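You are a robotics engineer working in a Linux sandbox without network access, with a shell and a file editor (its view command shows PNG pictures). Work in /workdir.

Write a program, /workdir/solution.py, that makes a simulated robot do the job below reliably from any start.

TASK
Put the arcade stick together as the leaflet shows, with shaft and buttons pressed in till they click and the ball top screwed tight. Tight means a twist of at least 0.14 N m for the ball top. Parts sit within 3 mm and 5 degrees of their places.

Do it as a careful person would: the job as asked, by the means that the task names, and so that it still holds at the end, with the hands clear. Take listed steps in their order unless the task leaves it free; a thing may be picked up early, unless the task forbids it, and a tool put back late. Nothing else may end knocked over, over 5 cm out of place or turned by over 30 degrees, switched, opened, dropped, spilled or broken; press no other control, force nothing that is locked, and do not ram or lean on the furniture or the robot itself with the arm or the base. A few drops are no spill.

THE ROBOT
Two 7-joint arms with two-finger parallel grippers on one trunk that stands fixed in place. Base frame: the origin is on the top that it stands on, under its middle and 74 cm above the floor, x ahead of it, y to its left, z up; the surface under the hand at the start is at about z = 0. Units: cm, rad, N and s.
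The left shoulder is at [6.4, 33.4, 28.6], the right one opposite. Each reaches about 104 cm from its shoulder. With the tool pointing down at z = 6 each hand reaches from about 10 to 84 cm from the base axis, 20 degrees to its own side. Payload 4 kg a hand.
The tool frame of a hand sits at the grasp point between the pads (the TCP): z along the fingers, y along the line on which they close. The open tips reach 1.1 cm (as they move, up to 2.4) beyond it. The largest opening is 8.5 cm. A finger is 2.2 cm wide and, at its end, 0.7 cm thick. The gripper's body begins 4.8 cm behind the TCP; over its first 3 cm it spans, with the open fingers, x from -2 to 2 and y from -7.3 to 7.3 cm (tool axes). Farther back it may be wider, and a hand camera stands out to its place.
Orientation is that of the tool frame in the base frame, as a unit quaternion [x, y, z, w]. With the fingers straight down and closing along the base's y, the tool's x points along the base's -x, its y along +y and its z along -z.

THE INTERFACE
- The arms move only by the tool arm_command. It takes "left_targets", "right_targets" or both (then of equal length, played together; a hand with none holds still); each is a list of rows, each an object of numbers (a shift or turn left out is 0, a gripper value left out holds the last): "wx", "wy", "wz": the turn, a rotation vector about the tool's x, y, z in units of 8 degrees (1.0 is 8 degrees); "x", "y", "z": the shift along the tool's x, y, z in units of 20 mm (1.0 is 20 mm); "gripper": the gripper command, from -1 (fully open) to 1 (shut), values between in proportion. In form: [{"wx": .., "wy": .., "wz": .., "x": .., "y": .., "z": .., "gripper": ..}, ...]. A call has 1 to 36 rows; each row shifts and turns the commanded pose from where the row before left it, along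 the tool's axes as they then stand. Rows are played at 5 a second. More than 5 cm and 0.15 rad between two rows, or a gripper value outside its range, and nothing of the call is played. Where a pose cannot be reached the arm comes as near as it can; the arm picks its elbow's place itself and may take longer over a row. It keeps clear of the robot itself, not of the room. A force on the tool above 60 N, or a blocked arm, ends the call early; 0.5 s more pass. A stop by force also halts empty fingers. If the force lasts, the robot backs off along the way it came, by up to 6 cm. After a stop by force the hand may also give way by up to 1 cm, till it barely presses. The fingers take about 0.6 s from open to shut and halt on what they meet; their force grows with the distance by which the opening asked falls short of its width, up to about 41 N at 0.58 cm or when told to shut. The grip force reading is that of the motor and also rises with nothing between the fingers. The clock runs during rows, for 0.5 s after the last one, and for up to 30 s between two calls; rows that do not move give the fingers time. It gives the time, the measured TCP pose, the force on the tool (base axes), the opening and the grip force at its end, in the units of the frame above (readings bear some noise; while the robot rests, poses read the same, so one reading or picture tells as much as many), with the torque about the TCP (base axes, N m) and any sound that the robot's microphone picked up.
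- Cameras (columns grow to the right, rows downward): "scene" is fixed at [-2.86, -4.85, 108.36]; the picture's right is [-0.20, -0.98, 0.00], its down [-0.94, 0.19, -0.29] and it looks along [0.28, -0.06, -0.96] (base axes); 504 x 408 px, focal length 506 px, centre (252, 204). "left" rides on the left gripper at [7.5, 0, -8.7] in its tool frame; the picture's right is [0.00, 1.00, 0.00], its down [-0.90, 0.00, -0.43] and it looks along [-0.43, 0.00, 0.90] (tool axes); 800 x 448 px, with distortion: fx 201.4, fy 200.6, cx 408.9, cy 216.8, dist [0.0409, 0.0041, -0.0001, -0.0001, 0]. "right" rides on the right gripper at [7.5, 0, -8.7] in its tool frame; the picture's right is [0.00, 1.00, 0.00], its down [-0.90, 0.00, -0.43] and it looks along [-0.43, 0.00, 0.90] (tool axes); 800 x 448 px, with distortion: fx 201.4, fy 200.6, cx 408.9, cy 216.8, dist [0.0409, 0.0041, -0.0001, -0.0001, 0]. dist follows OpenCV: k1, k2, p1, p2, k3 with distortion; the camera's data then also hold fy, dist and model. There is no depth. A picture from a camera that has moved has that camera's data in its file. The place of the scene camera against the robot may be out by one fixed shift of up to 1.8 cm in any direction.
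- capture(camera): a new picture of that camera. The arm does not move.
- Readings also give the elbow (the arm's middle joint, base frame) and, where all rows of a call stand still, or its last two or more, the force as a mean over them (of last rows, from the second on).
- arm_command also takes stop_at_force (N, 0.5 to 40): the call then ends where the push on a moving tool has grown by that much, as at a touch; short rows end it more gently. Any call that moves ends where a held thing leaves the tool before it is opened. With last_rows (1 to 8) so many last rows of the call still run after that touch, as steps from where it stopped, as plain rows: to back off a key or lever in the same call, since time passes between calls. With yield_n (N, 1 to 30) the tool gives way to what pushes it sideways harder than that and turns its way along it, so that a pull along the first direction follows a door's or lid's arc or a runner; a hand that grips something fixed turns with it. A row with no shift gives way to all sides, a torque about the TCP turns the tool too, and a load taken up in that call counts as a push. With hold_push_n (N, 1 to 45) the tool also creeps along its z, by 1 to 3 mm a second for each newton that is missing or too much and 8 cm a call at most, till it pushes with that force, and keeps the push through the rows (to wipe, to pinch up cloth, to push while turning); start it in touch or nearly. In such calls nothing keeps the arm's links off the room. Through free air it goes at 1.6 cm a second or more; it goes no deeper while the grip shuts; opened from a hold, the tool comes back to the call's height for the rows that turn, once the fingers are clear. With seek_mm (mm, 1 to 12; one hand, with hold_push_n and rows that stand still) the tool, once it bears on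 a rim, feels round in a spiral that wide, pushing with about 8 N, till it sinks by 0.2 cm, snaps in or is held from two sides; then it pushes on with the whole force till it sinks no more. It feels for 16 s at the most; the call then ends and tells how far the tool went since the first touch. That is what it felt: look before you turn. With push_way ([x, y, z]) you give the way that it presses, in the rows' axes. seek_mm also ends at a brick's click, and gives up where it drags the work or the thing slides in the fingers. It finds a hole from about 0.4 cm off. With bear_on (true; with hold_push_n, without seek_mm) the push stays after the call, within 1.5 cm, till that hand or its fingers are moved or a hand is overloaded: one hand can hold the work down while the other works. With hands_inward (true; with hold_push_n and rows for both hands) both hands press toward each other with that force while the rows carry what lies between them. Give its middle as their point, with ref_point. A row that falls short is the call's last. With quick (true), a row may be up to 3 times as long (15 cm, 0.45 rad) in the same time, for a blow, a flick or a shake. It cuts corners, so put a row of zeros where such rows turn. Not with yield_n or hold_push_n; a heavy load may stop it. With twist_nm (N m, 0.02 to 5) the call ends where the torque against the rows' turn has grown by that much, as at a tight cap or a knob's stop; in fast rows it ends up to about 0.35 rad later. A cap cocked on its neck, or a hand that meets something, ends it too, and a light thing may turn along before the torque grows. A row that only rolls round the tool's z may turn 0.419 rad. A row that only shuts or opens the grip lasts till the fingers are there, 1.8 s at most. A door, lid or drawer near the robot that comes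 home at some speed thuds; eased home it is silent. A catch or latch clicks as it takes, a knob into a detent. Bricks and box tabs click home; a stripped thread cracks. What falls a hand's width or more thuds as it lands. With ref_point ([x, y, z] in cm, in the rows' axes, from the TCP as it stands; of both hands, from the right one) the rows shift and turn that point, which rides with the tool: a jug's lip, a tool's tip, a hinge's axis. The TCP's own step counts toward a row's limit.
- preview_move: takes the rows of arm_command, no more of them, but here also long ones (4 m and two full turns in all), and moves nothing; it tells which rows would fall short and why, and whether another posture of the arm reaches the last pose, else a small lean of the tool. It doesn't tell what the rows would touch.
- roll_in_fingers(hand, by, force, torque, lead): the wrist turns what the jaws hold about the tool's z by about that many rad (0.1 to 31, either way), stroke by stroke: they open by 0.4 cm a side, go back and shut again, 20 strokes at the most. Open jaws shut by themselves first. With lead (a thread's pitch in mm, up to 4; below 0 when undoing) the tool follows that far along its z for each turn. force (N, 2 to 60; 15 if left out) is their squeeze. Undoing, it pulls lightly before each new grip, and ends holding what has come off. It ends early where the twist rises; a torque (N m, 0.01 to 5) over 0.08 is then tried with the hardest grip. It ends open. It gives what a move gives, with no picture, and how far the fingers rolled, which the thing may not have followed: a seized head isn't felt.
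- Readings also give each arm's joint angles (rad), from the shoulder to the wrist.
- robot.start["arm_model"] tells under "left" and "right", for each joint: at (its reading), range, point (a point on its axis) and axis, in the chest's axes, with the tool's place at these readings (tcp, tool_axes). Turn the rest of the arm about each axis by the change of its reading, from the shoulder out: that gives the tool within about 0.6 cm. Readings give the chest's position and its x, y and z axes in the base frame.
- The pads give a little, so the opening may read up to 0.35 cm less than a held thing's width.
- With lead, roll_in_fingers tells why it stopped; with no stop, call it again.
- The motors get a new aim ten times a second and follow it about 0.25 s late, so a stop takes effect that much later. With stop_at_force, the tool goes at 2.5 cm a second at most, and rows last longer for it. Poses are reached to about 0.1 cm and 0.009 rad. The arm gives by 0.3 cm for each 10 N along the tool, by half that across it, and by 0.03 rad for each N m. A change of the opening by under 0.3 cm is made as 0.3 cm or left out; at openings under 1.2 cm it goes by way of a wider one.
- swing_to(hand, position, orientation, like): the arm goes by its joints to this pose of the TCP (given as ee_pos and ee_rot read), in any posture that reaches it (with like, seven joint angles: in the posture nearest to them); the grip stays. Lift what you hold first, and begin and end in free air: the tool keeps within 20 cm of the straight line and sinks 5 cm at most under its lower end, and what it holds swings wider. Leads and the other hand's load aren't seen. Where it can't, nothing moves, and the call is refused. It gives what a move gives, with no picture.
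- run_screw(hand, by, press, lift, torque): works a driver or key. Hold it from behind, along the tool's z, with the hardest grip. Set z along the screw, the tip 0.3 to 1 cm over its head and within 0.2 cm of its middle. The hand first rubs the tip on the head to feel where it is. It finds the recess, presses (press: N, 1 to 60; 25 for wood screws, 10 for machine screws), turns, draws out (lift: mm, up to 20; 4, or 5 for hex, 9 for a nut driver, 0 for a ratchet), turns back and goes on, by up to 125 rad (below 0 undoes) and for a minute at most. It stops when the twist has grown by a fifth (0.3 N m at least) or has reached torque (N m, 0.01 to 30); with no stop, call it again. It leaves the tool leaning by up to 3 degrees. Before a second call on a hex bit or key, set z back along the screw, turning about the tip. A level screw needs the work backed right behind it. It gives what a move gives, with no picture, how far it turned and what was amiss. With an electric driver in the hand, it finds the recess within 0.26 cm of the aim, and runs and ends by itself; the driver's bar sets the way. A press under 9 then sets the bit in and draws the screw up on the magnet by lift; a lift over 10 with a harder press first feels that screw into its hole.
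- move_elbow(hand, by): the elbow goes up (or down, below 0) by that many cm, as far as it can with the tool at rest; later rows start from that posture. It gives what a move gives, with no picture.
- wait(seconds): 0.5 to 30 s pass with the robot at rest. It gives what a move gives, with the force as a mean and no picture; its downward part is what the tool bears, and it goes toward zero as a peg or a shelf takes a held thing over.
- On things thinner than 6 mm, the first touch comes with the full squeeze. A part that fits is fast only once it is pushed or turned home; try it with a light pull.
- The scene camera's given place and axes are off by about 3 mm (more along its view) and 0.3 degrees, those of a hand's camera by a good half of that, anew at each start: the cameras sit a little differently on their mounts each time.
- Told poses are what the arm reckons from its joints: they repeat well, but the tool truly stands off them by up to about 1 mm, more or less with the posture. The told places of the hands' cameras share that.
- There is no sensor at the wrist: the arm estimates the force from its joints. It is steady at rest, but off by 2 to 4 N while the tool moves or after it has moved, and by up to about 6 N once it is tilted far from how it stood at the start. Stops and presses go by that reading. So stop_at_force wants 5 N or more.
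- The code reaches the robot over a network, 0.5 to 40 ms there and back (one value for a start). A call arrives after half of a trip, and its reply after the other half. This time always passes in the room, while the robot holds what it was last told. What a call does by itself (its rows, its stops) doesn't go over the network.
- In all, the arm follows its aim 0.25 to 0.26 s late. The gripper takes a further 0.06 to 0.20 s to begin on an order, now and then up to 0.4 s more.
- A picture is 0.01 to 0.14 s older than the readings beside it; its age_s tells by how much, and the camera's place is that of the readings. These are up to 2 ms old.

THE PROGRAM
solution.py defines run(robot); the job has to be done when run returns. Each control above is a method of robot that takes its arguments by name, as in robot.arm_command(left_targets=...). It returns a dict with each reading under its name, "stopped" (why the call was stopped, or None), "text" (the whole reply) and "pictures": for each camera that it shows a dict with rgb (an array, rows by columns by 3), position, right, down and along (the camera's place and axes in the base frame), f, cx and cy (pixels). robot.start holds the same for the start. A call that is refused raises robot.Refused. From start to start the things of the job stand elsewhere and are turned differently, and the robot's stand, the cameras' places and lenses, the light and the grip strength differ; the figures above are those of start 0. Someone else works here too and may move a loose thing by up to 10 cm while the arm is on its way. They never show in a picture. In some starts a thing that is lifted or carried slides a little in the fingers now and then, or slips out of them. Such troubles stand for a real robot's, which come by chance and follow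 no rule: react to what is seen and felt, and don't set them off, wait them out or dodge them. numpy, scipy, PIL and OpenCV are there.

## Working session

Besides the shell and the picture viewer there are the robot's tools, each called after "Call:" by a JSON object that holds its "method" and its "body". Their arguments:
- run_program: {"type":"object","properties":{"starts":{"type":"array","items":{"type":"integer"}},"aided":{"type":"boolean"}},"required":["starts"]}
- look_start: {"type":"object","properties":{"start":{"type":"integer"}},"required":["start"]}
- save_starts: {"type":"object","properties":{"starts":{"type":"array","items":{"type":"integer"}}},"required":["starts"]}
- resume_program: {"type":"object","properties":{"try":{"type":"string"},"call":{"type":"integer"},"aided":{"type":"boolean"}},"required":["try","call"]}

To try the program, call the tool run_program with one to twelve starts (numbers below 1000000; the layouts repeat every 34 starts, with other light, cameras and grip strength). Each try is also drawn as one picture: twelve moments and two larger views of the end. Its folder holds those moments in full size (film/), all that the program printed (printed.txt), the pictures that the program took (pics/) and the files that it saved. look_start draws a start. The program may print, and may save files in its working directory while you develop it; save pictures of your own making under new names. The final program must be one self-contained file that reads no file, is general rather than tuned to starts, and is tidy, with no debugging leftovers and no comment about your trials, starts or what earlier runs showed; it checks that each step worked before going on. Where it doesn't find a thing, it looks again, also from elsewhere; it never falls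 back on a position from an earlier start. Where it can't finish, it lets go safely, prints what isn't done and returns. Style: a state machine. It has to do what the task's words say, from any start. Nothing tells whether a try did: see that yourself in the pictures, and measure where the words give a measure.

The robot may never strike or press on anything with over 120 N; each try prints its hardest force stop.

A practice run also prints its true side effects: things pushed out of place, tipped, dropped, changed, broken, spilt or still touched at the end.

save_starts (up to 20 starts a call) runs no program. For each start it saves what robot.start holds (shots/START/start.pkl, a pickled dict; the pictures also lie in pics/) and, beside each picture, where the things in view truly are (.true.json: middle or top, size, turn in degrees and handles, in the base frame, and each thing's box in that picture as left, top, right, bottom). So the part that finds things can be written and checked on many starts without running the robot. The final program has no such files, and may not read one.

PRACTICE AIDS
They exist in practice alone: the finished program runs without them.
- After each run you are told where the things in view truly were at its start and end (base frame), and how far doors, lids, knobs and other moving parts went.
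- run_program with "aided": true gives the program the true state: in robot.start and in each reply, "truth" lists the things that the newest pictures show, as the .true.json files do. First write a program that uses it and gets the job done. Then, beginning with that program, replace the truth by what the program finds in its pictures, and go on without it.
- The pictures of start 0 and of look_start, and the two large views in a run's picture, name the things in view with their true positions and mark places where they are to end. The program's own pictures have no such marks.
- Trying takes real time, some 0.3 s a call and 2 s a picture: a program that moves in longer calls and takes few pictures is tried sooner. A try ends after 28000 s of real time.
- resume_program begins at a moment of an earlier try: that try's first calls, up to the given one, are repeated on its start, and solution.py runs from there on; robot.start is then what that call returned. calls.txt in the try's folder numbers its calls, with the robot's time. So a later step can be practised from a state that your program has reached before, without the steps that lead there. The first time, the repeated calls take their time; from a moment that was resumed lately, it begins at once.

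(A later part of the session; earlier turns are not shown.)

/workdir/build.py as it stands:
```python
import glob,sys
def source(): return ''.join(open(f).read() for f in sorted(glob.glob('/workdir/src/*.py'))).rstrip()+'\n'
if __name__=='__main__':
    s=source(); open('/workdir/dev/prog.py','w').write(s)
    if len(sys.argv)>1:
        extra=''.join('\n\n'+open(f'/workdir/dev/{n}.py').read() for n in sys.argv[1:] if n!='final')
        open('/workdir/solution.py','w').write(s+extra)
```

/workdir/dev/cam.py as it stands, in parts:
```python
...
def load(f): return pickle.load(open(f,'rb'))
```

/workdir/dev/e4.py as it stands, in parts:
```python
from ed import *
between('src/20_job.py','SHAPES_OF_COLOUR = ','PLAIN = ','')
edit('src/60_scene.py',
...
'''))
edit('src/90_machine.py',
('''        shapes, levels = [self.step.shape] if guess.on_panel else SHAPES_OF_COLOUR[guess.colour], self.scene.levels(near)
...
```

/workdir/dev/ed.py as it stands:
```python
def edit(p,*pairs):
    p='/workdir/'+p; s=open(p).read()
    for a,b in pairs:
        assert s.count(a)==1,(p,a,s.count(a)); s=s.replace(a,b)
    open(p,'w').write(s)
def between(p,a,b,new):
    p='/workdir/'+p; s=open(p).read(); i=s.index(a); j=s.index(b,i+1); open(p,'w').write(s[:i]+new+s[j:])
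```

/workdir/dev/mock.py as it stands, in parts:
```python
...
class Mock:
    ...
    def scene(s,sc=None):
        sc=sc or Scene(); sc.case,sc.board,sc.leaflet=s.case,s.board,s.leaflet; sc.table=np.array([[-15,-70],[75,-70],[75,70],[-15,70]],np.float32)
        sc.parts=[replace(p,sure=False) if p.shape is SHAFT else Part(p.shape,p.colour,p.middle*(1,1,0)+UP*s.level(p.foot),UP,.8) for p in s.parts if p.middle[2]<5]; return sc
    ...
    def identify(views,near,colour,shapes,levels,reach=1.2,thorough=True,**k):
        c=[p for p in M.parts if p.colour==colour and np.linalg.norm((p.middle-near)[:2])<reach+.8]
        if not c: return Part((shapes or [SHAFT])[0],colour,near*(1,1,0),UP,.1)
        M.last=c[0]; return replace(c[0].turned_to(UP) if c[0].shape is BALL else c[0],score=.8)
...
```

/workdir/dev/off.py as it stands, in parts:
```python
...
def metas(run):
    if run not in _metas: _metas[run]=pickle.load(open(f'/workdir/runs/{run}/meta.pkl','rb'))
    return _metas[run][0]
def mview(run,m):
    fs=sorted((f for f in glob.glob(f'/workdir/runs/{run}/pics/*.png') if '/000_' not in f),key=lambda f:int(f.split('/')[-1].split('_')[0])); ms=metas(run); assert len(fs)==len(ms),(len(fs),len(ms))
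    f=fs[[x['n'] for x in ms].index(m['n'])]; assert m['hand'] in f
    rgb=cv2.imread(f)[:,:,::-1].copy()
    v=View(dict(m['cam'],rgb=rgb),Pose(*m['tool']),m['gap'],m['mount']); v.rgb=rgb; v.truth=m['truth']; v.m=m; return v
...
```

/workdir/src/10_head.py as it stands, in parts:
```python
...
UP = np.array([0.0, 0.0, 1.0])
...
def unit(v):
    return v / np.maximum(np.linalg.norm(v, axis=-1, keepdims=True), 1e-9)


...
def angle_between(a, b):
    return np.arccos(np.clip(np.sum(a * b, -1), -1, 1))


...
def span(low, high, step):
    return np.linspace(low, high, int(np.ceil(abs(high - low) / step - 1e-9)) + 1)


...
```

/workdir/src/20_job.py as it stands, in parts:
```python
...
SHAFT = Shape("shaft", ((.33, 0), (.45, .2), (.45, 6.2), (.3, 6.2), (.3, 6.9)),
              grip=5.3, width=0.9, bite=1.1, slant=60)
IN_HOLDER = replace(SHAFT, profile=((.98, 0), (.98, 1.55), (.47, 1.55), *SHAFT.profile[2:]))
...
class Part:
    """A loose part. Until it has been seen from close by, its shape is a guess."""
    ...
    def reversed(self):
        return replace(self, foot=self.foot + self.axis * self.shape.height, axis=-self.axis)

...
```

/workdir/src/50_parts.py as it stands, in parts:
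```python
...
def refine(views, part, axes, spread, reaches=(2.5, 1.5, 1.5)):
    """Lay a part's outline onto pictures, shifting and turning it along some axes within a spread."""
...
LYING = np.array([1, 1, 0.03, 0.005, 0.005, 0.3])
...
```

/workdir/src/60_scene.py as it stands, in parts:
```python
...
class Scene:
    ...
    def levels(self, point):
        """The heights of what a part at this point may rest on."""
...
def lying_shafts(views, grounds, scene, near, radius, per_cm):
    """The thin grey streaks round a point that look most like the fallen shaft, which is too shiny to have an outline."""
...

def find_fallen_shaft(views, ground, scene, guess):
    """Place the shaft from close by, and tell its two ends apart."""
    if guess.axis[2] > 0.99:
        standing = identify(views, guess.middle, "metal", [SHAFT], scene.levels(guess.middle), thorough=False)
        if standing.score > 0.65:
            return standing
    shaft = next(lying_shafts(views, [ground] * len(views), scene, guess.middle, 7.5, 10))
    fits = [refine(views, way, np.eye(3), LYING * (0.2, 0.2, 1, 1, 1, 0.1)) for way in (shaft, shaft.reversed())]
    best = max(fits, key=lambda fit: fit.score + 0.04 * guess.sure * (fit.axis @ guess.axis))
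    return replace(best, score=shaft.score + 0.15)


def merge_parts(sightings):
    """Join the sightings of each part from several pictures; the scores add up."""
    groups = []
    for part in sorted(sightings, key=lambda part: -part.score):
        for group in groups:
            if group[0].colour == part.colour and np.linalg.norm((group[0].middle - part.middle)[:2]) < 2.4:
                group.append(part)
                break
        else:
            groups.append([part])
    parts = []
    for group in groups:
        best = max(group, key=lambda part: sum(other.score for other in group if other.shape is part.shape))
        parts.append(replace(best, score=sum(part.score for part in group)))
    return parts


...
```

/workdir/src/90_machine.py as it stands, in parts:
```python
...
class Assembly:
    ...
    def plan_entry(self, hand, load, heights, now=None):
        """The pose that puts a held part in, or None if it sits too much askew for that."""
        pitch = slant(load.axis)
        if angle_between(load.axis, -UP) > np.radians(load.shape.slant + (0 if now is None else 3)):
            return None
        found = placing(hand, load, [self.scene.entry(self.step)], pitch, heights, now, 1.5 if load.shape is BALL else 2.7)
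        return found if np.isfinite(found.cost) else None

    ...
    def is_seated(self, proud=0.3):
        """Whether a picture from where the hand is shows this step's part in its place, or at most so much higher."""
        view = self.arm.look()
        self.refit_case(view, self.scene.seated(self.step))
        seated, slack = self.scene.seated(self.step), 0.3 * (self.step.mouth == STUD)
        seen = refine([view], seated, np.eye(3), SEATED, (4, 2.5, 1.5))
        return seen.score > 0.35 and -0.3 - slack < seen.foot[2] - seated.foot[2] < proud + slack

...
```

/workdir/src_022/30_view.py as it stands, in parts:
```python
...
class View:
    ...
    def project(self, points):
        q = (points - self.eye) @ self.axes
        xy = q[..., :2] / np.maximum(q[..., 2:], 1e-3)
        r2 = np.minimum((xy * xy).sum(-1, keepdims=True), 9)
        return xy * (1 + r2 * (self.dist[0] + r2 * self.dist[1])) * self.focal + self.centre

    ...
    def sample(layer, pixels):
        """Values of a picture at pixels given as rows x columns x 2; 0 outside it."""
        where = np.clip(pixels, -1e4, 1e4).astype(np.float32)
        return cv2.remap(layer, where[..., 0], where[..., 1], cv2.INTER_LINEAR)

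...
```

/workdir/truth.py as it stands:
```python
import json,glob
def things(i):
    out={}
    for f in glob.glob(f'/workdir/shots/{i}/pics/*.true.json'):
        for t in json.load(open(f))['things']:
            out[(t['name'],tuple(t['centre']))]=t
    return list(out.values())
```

```bash
cd /workdir; sed -n 1,221p src/60_scene.py; sed -n 272,293p src/60_scene.py
```

```text
# ----------------------------------------------------------------- the scene


class Scene:
    """What is known of the things on the table."""

    def __init__(self):
        self.case = self.leaflet = self.board = None
        self.table = None       # corners of the table top
        self.parts = []         # the loose parts
        self.fitted = []        # the steps that are done
        self.shaft_taken = False
        self.ball_axis = UP     # where its hole can't be seen, the ball stands on it; None once it has rolled

    def shapes(self, colour):
        """The shapes of this colour that are still to be fitted."""
        return list(dict.fromkeys(step.shape for step in STEPS[len(self.fitted):] if step.colour == colour))

    def leaflet_solid(self):
        return self.leaflet.world(np.r_[leaflet_face(*grid(span(-21.3, 21.3, 3), span(0, 30.8, 3)).T),
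                                        block((-21.3, 21.3), (0, 19.8), (0, 0), 3)])

    def blinds(self):
        """The large things that hide the table."""
        bases = [np.concatenate([circle(ARM_BASE_RADIUS, 16) + (*base, z) for z in span(0, 42, 3)])
                 for base in ARM_BASES]
        case = self.case.world(block((-15, 15), (-10, 10), (0, PANEL), 3))
        return [case, self.leaflet_solid(), MAST_FOOT, MAST_BRACKET, MAST_POLE, *bases]

    def inside_table(self, point):
        return cv2.pointPolygonTest(self.table, (float(point[0]), float(point[1])), True)

    def misleading(self, view, part):
        """The pixels that can't show a loose part, or that show edges which might be taken for its own."""
        def holes(less):
            return [self.case.world(circle(radius - less, 24) + (*step.place, PANEL)) for step, radius in HOLES.items()]

        if part.on_panel:
            return view.mask(holes(0), 1) & ~view.mask(holes(0.25), 0)
        return view.mask([self.case.world(block((-15, 15), (-10, 10), (PANEL, PANEL), 3))] * (not part.in_holder), 1)

    def levels(self, point):
        """The heights of what a part at this point may rest on."""
        local = self.case.local(point)[:2]
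        if np.all(np.abs(local) < (15, 10)):
            by_hole = any(np.hypot(*(local - step.place)) < 2.5 for step in HOLES if step not in self.fitted)
            return [PANEL, *SUNK] if by_hole else [PANEL]
        if self.board is None:
            return [0.0]
        beyond = np.max(np.abs(self.board.local(point)[:2]) - BOARD[:2])
        return [BOARD[2]] if beyond < -1.2 else [0.0] if beyond > 1.2 else [0.0, BOARD[2]]

    def is_holder(self, point):
        return self.board is not None and np.hypot(*(self.board.local(point)[:2] - HOLDER[:2])) < 1.6

    def entry(self, step):
        """Where the hand leads the foot of a step's part."""
        return self.case.world((*step.place, step.entry))

    def seated(self, step):
        """A step's part as it belongs."""
        return Part(step.shape, step.colour, self.case.world((*step.place, step.foot)), UP)

    def free_spots(self, heights):
        """Places on the bare table where a part can be set down, the roomiest kind that there is."""
        spots = np.array([spot for spot in grid(span(10, 60, 2.5), span(-60, 60, 2.5), [0])
                          if self.inside_table(spot) > 12 and self.leaflet.local(spot)[1] < -5])
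        for radius in (6, 4.5, 3):
            disc = np.concatenate([circle(r, 16) for r in span(0, radius, 1.5)]) + 0.1 * UP
            free = heights.room(spots[:, None] + disc, 1.0) > 0
            if free.sum() >= 12:
                break
        return spots[free]

    def survey(self, views):
        """Find everything anew in pictures from high up, given as a list for each camera."""
        every = [view for some in views for view in some]
        self.case = find_case(every, self.fitted) or self.case
        if self.case is not None and self.leaflet is None:
            self.leaflet = find_leaflet(every, self.case)
        if self.leaflet is None:
            return None
        clears = [[view.clear & ~view.mask(self.blinds(), 2) for view in some] for some in views]
        tints_of = [table_tint(some, clear, self.case) for some, clear in zip(views, clears)]
        clears, grounds = sum(clears, []), [tint for some, tint in zip(views, tints_of) for _ in some]
        self.table = find_table(every, clears, grounds, self.case)
        board, shafts = find_board(every, clears, self.table), []
        if board is not None:
            self.board, shaft = shaft_in_holder(every, board)
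            shafts = [shaft] * (not self.shaft_taken)
        parts = merge_parts([part for seen in zip(every, clears, grounds) for part in parts_in_view(*seen, self)])
        self.parts = [part for part in parts if part.score > 0.4] + shafts
        if self.shaft_taken and len(self.fitted) == len(HOLES):
            self.parts += islice(lying_shafts(every, grounds, self, np.r_[self.table.mean(0), 0], 70, 4), 3)
        return tints_of

    def footprints(self, without):
        """Everything on the table as (points of its footprint, its top)."""
        yield self.case.world(block((-15, 15), (-10, 10), (0, 0), 30)), PANEL
        for depth in span(0, LEAFLET_TOP * np.tan(LEAFLET_LEAN), 0.4):
            yield (self.leaflet.world(block((-21.4, 21.4), (depth - 0.2, 20), (0, 0), 50)),
                   (depth + 0.4) / np.tan(LEAFLET_LEAN))
        if self.board is not None:
            yield self.board.world(block((-BOARD[0], BOARD[0]), (-BOARD[1], BOARD[1]), (0, 0), 30)), BOARD[2]
            for x, y, radius, top in (HOLDER, *PEGS):
                yield self.board.world(circle(radius, 12) + (x, y, 0)), top
        fitted = [self.seated(step) for step in self.fitted if step not in without]
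        for part in fitted + [part for part in self.parts if part not in without]:
            rings = part.rings()
            for low, high in zip(rings, rings[1:]):
                yield np.r_[low, high], max(low[:, 2].max(), high[:, 2].max())


class Heights:
    """How high things stand at each place of the table, widened by a margin."""
    PER_CM = 5

    def __init__(self, scene, idle, without=(), shunned=()):
        self.shunned = shunned      # poses on the way to which the hand has been blocked
        self.robot = np.zeros((PLAN_SIZE[::-1] * self.PER_CM).astype(int), np.uint8)
        self.maps = {0: self.robot + int(FURNITURE * self.PER_CM)}
        if scene.table is None:
            self.maps[0][:] = (LEAFLET_TOP + 0.5) * self.PER_CM
        else:
            self.draw(self.maps[0], [(scene.table, 0), *scene.footprints(without)])
        self.draw(self.robot, [(MAST_FOOT, 4.6), (MAST_BRACKET, 11.2), (MAST_POLE, 51),
                               (carried(HAND_BODY, idle), 51)]
                  + [(circle(ARM_BASE_RADIUS, 24) + (*base, 0), 51) for base in ARM_BASES])
        self.robot = self.widen(self.robot, 0.4)
        # Anyone may move the case, so paths stay above it wherever it is.
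        self.loose = max([PANEL] + [step.foot + step.shape.height for step in scene.fitted if step not in without])

    def cells(self, points):
        return np.rint((points[..., :2] - PLAN_ORIGIN) * self.PER_CM).astype(np.int32)

    def draw(self, layer, footprints):
        for points, top in sorted(footprints, key=lambda item: item[1]):
            cv2.fillConvexPoly(layer, cv2.convexHull(self.cells(points)), int(round(top * self.PER_CM)))

    def widen(self, layer, margin):
        size = 2 * round(margin * self.PER_CM) + 1
        return cv2.dilate(layer, cv2.getStructuringElement(cv2.MORPH_ELLIPSE, (size, size)))

    def room(self, points, margin):
        """The least height of the points, along their last axis, over what is under them."""
        if margin not in self.maps:
            self.maps[margin] = np.maximum(self.widen(self.maps[0], margin), self.robot)
        cells = np.clip(self.cells(points), 0, np.array(self.robot.shape[::-1]) - 1)
        tops = self.maps[margin][cells[..., 1], cells[..., 0]]
        return (points[..., 2] - np.where(tops == 255, 999, tops / self.PER_CM)).min(-1)


def table_tint(views, clears, case):
    """The tint of the table in one camera's pictures, taken round the case."""
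    ring = case.world(block((-36, 36), (-20, 14), (0, 0), 1))
    samples = [tints(view.sample(view.image, view.project(ring)[None])[0])[view.shows(view.project(ring), clear)]
               for view, clear in zip(views, clears)]
    return np.median(np.concatenate(samples), 0)


def find_table(views, clears, grounds, case):
    """The corners of the plain, table-coloured rectangle round the case."""
    points = plan_points(2, 0)
    votes = np.zeros(points.shape[:2])
    for view, clear, ground in zip(views, clears, grounds):
        pixels = view.project(points)
        tint = tints(view.sample(view.image, pixels)) - ground
        plain = (np.abs(tint[..., 0]) < 0.07) & (np.abs(tint[..., 1]) < 0.1) & (np.abs(tint[..., 2]) < 0.55)
        votes += view.shows(pixels, clear) * unit(view.eye - points)[..., 2] ** 3 * np.where(plain, 1, -1.5)
    plain = cv2.morphologyEx(np.uint8(votes > 0.05), cv2.MORPH_OPEN, np.ones((7, 7), np.uint8))
    plain |= np.all(np.abs(case.local(points)[..., :2]) < (21, 16), -1) & (votes >= 0)
    labels = cv2.connectedComponents(plain, connectivity=4)[1]
    x, y = np.rint((np.array(case[:2]) - PLAN_ORIGIN) * 2).astype(int)
    return cv2.boxPoints(cv2.minAreaRect(points[labels == labels[y, x]][:, :2].astype(np.float32)))


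def parts_in_view(view, clear, ground, scene, known=()):
    """The parts, beyond some known ones, that one picture shows on the table; their shapes are first guesses."""
    spots = [spot for spot in find_spots(view, clear, ground)
             if scene.shapes(spot.colour) and scene.inside_table(spot.middle) > 1.5 and not scene.is_holder(spot.middle)]
    parts = []
    for spot in spots:
        if any(np.linalg.norm((part.middle - spot.middle)[:2]) < 2.6 for part in known):
            continue
        others = [other for other in spots if other is not spot
                  and np.linalg.norm(other.middle - spot.middle) < 3.3]
        if spot.colour in PLAIN and any(
                other.colour not in PLAIN or other.area > 0.6 * spot.area
                and (PLAIN.index(other.colour), other.area) > (PLAIN.index(spot.colour), spot.area) for other in others):
            continue    # the shadow of another part, or a glint on it
        shapes, levels = scene.shapes(spot.colour), scene.levels(spot.middle)
        part = identify([view], spot.middle, spot.colour, shapes, levels, thorough=False)
        if part.score > 0.3 and spot.area > (1.2 if spot.colour in PLAIN else 3):
            part.score *= spot.weight
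            parts.append(part)
    return parts


def strays_in_view(view, scene, step):
    """Spots on the panel that may be a step's part, which has fallen there."""
    case = scene.case
    panel = view.clear & view.mask([case.world(block((-14.2, 14.2), (-9.2, 9.2), (PANEL, PANEL), 2))], 0)
    panel &= ~view.mask([np.concatenate(scene.seated(done).rings()[-6:]) for done in scene.fitted], 2)
    holes = view.mask([case.world(circle(radius, 16) + (*hole.place, PANEL))
                       for hole, radius in [*HOLES.items(), (STEPS[-1], 1.2)]], 2)
    if not (panel & ~holes).any():
        return []
    rg, gb, light = against_ground(view, np.median(tints(view.image)[panel & ~holes], 0), panel & ~holes, PANEL)
    plain = (np.abs(rg) < 0.25) & (np.abs(gb) < 0.3)
    masks = colour_masks(rg, gb, light)
    masks.update(green=rg < -0.8, white=plain & (light > 0.13), black=~holes & (light < -0.6))
    thinnest = round(0.5 * view.scale(case.world((0, 0, PANEL))))
    return [spot for spot in patches(view, masks[step.colour] & panel, step.colour, PANEL - 0.5, thinnest) if spot.area > 1.8]


def streak_pattern(x, y):
    x, y = np.abs(x), np.abs(y)
    streak, beyond = (x < 3.3) & (y < 0.45), (x > 3.8) & (x < 5.2) & (y < 0.6)
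    return contrast(streak, (x < 3.3) & (y > 0.75) & (y < 1.55)) - 0.8 * beyond / beyond.sum()


        else:
            groups.append([part])
    parts = []
    for group in groups:
        best = max(group, key=lambda part: sum(other.score for other in group if other.shape is part.shape))
        parts.append(replace(best, score=sum(part.score for part in group)))
    return parts


def shaft_in_holder(views, board):
    """Seek the shaft at both ends of the board: gives the board the right way round, and the shaft."""
    finds = []
    for frame in (board, Frame(board.x, board.y, board.yaw + np.pi)):
        foot = frame.world((*HOLDER[:2], BOARD[2]))
        middle = foot + SHAFT.height / 2 * UP
        seen = [search(view, middle, "metal", IN_HOLDER, [UP], BOARD[2], 0.8)[0] for view in views
                if view.shows(view.project(np.array([foot, middle]))).all() and unit(view.eye - foot)[2] > 0.6]
        finds.append((np.mean([find.score for find in seen] or [0]), frame, foot))
    score, frame, foot = max(finds, key=lambda find: find[0])
    return frame, Part(SHAFT, "metal", foot, UP, score)
```

```bash
cd /workdir; for r in runs/01[79]_* runs/02[1-5]_*; do awk '/^[A-Z_]+ step/{on=($3<=10)} on&&/refine: seated/{printf "%s/%s/%s ", substr($3,2),$5,$(NF-1)}' $r/log.txt; done; echo; cd dev; cat > t46.py <<'E'
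from off import *
for run in ('025_start67','025_start58'):
  s=set()
  for m in metas(run):
    for t in m['truth'] or ():
        if 'lever' in t['name']:
            k=(tuple(t['centre']),t['tilt'],t['yaw'])
            if k not in s: s.add(k); print(run,m['n'],m['state'],k)
im=cv2.imread('/workdir/runs/025_start67/film/05_111s.png'); print(im.shape); cv2.imwrite('/workdir/m.png',im)
E
python t46.py
```

```text
0.22/0.14/37 0.43/0.21/37 0.35/-0.46/0 0.33/-0.07/42 0.39/-0.53/0 0.35/-0.52/0 0.36/-0.53/0 0.26/-0.29/0 0.36/-0.47/0 0.72/0.74/17 0.25/-0.47/0 0.38/-0.42/0 0.39/-0.42/0 0.33/0.05/47 0.31/-0.20/90 0.27/-0.09/90 0.35/-0.07/90 0.25/-0.14/90 0.20/0.15/0 0.15/-0.00/90 0.59/-0.07/180 0.28/-0.22/90 0.31/0.20/90 
025_start67 6 SURVEY ((41.7, 35.2, 4.5), 0, 96.0)
025_start67 44 SEEK ((33.7, 18.4, 0.5), 90, 103.0)
025_start67 221 INSPECT ((32.5, 17.3, 0.4), 90, -87.0)
025_start58 4 SURVEY ((32.0, 29.2, 4.5), 0, 101.0)
025_start58 40 LOST ((25.7, -2.2, 6.3), 90, -31.0)
025_start58 79 ALIGN ((28.3, -1.0, 12.3), 5, 21.0)
025_start58 86 LOST ((13.7, 8.4, 0.4), 90, 10.0)
(400, 640, 3)
```

View /workdir/m.png

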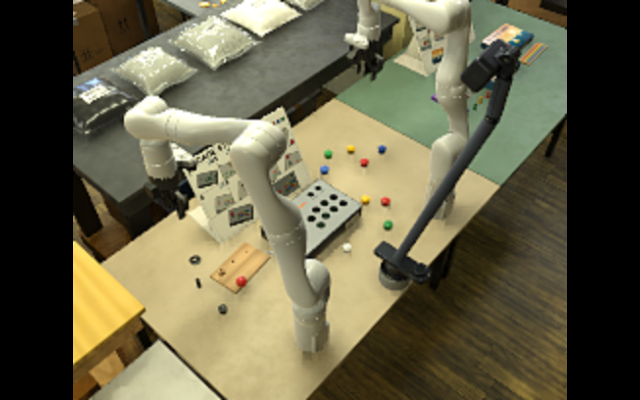

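```bash
cd /workdir; cat > dev/e20.py <<'E'
from ed import *
between('src/60_scene.py','def find_fallen_shaft','def merge_parts','''def stud_ahead(views, shaft):
    """Positive if the step to the stud shows at the end to which the axis of a lying shaft points."""
    along, across, breaks = span(-4.6, 4.6, 0.05), span(-0.25, 0.25, 0.05), 0
    for view in views:
        side = unit(np.cross(shaft.axis, view.eye - shaft.middle))
        points = shaft.middle + along[:, None, None] * shaft.axis + across[:, None] * side
        change = np.linalg.norm(np.gradient(np.log(view.sample(view.image, view.project(points)) + 8), axis=0), axis=-1)
        breaks = breaks + change.mean(1) / (change.mean(1) + 0.03) / len(views)
    marks = span(-0.6, 0.6, 0.05)[:, None] + (3.45, -3.45, 2.75, -2.75)
    ahead, behind = (np.max(np.interp(way * marks, along, breaks) @ (1, 1, 0.5, -0.5)) for way in (1, -1))
    return ahead - behind


def find_fallen_shaft(views, ground, scene, guess):
    """Place the shaft from close by, and tell its two ends apart."""
    if guess.axis[2] > 0.99:
        standing = identify(views, guess.middle, "metal", [SHAFT], scene.levels(guess.middle), thorough=False)
        if standing.score > 0.65:
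            return standing
    streak = next(lying_shafts(views, [ground] * len(views), scene, guess.middle, 7.5, 10))
    shaft = refine(views, streak, np.eye(3), LYING * (0.2, 0.2, 1, 1, 1, 0.1))
    if stud_ahead(views, shaft) + 0.03 * guess.sure * (shaft.axis @ guess.axis) < 0:
        shaft = shaft.reversed()
    return replace(shaft, score=streak.score + 0.15)


''')
edit('src/20_job.py',('bite=1.1, slant=60)','bite=1.1, slant=16)'))
edit('src/90_machine.py',('''        if angle_between(load.axis, -UP) > np.radians(load.shape.slant + (0 if now is None else 3)):
''','''        most = 60 if load.shape is SHAFT and pitch < 0 else load.shape.slant    # so slanted, the shaft shows well
        if angle_between(load.axis, -UP) > np.radians(most + (0 if now is None else 3)):
'''),('seen.score > 0.35 and','seen.score > 0.45 and'))
E
cat dev/ed.py; cd dev; python e20.py; cat > t47.py <<'E'
from off import *
D=pickle.load(open('shaft2.pkl','rb')); rng=np.random.default_rng(0); G,R=pickle.load(open('g44.pkl','rb'))
lab='LLLLL'+'R'*9+'LRRLLLLL?LL?LLLL'+'R'*9+'LR'
S=np.zeros(len(D))
for l,ii in zip(lab,G): S[ii]={'L':-1,'R':1,'?':0}[l]
o=[]
for (run,m,c,ax,a,d),s in zip(D,S):
    if not s: continue
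    v=mview(run,m); p=Part(SHAFT,'metal',c-ax*3.45+ax*rng.normal(0,.2),ax); f=refine([v],p,np.eye(3),LYING*(.2,.2,1,1,1,.1))
    o.append(s*stud_ahead([v],f))
print(np.sort(o)[:16],np.median(o),len(o))
E
python t47.py
```

```text
def edit(p,*pairs):
    p='/workdir/'+p; s=open(p).read()
    for a,b in pairs:
        assert s.count(a)==1,(p,a,s.count(a)); s=s.replace(a,b)
    open(p,'w').write(s)
def between(p,a,b,new):
    p='/workdir/'+p; s=open(p).read(); i=s.index(a); j=s.index(b,i+1); open(p,'w').write(s[:i]+new+s[j:])
[-0.59 -0.5  -0.36 -0.2  -0.1  -0.1  -0.06 -0.04 -0.    0.02  0.08  0.08  0.12  0.13  0.15  0.16] 0.31189657747745625 79
```

```bash
cd /workdir; sed -i 's/0.03 \* guess.sure/0.1 * guess.sure/' src/60_scene.py; sed -i 's/^SKIP_TO = .*/SKIP_TO = 0/; s/^DROP = .*/DROP = 0/' dev/wrap.py; python build.py wrap; cd dev; python mock.py 0.3 19 2>&1 | tail -3; cp -r ../src ../src_026
```

```text
19 BAD 10 t656 strain 0.99 cpu 30 ['large@83/0', 'large@83/0', 'large@180/6', 'large@83/0', 'shaft@90/1'] 0sur 2set 3see 3sur 4see 4sur 6set 9set 9see 9set 9set 9see 9sur 9set 10see 10sur 10sur 10sur 10sur 10see 10sur 10sur 10see 10sur 10giv Stopping: too many tries to survey
Not done: metal shaft, black sleeve
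```

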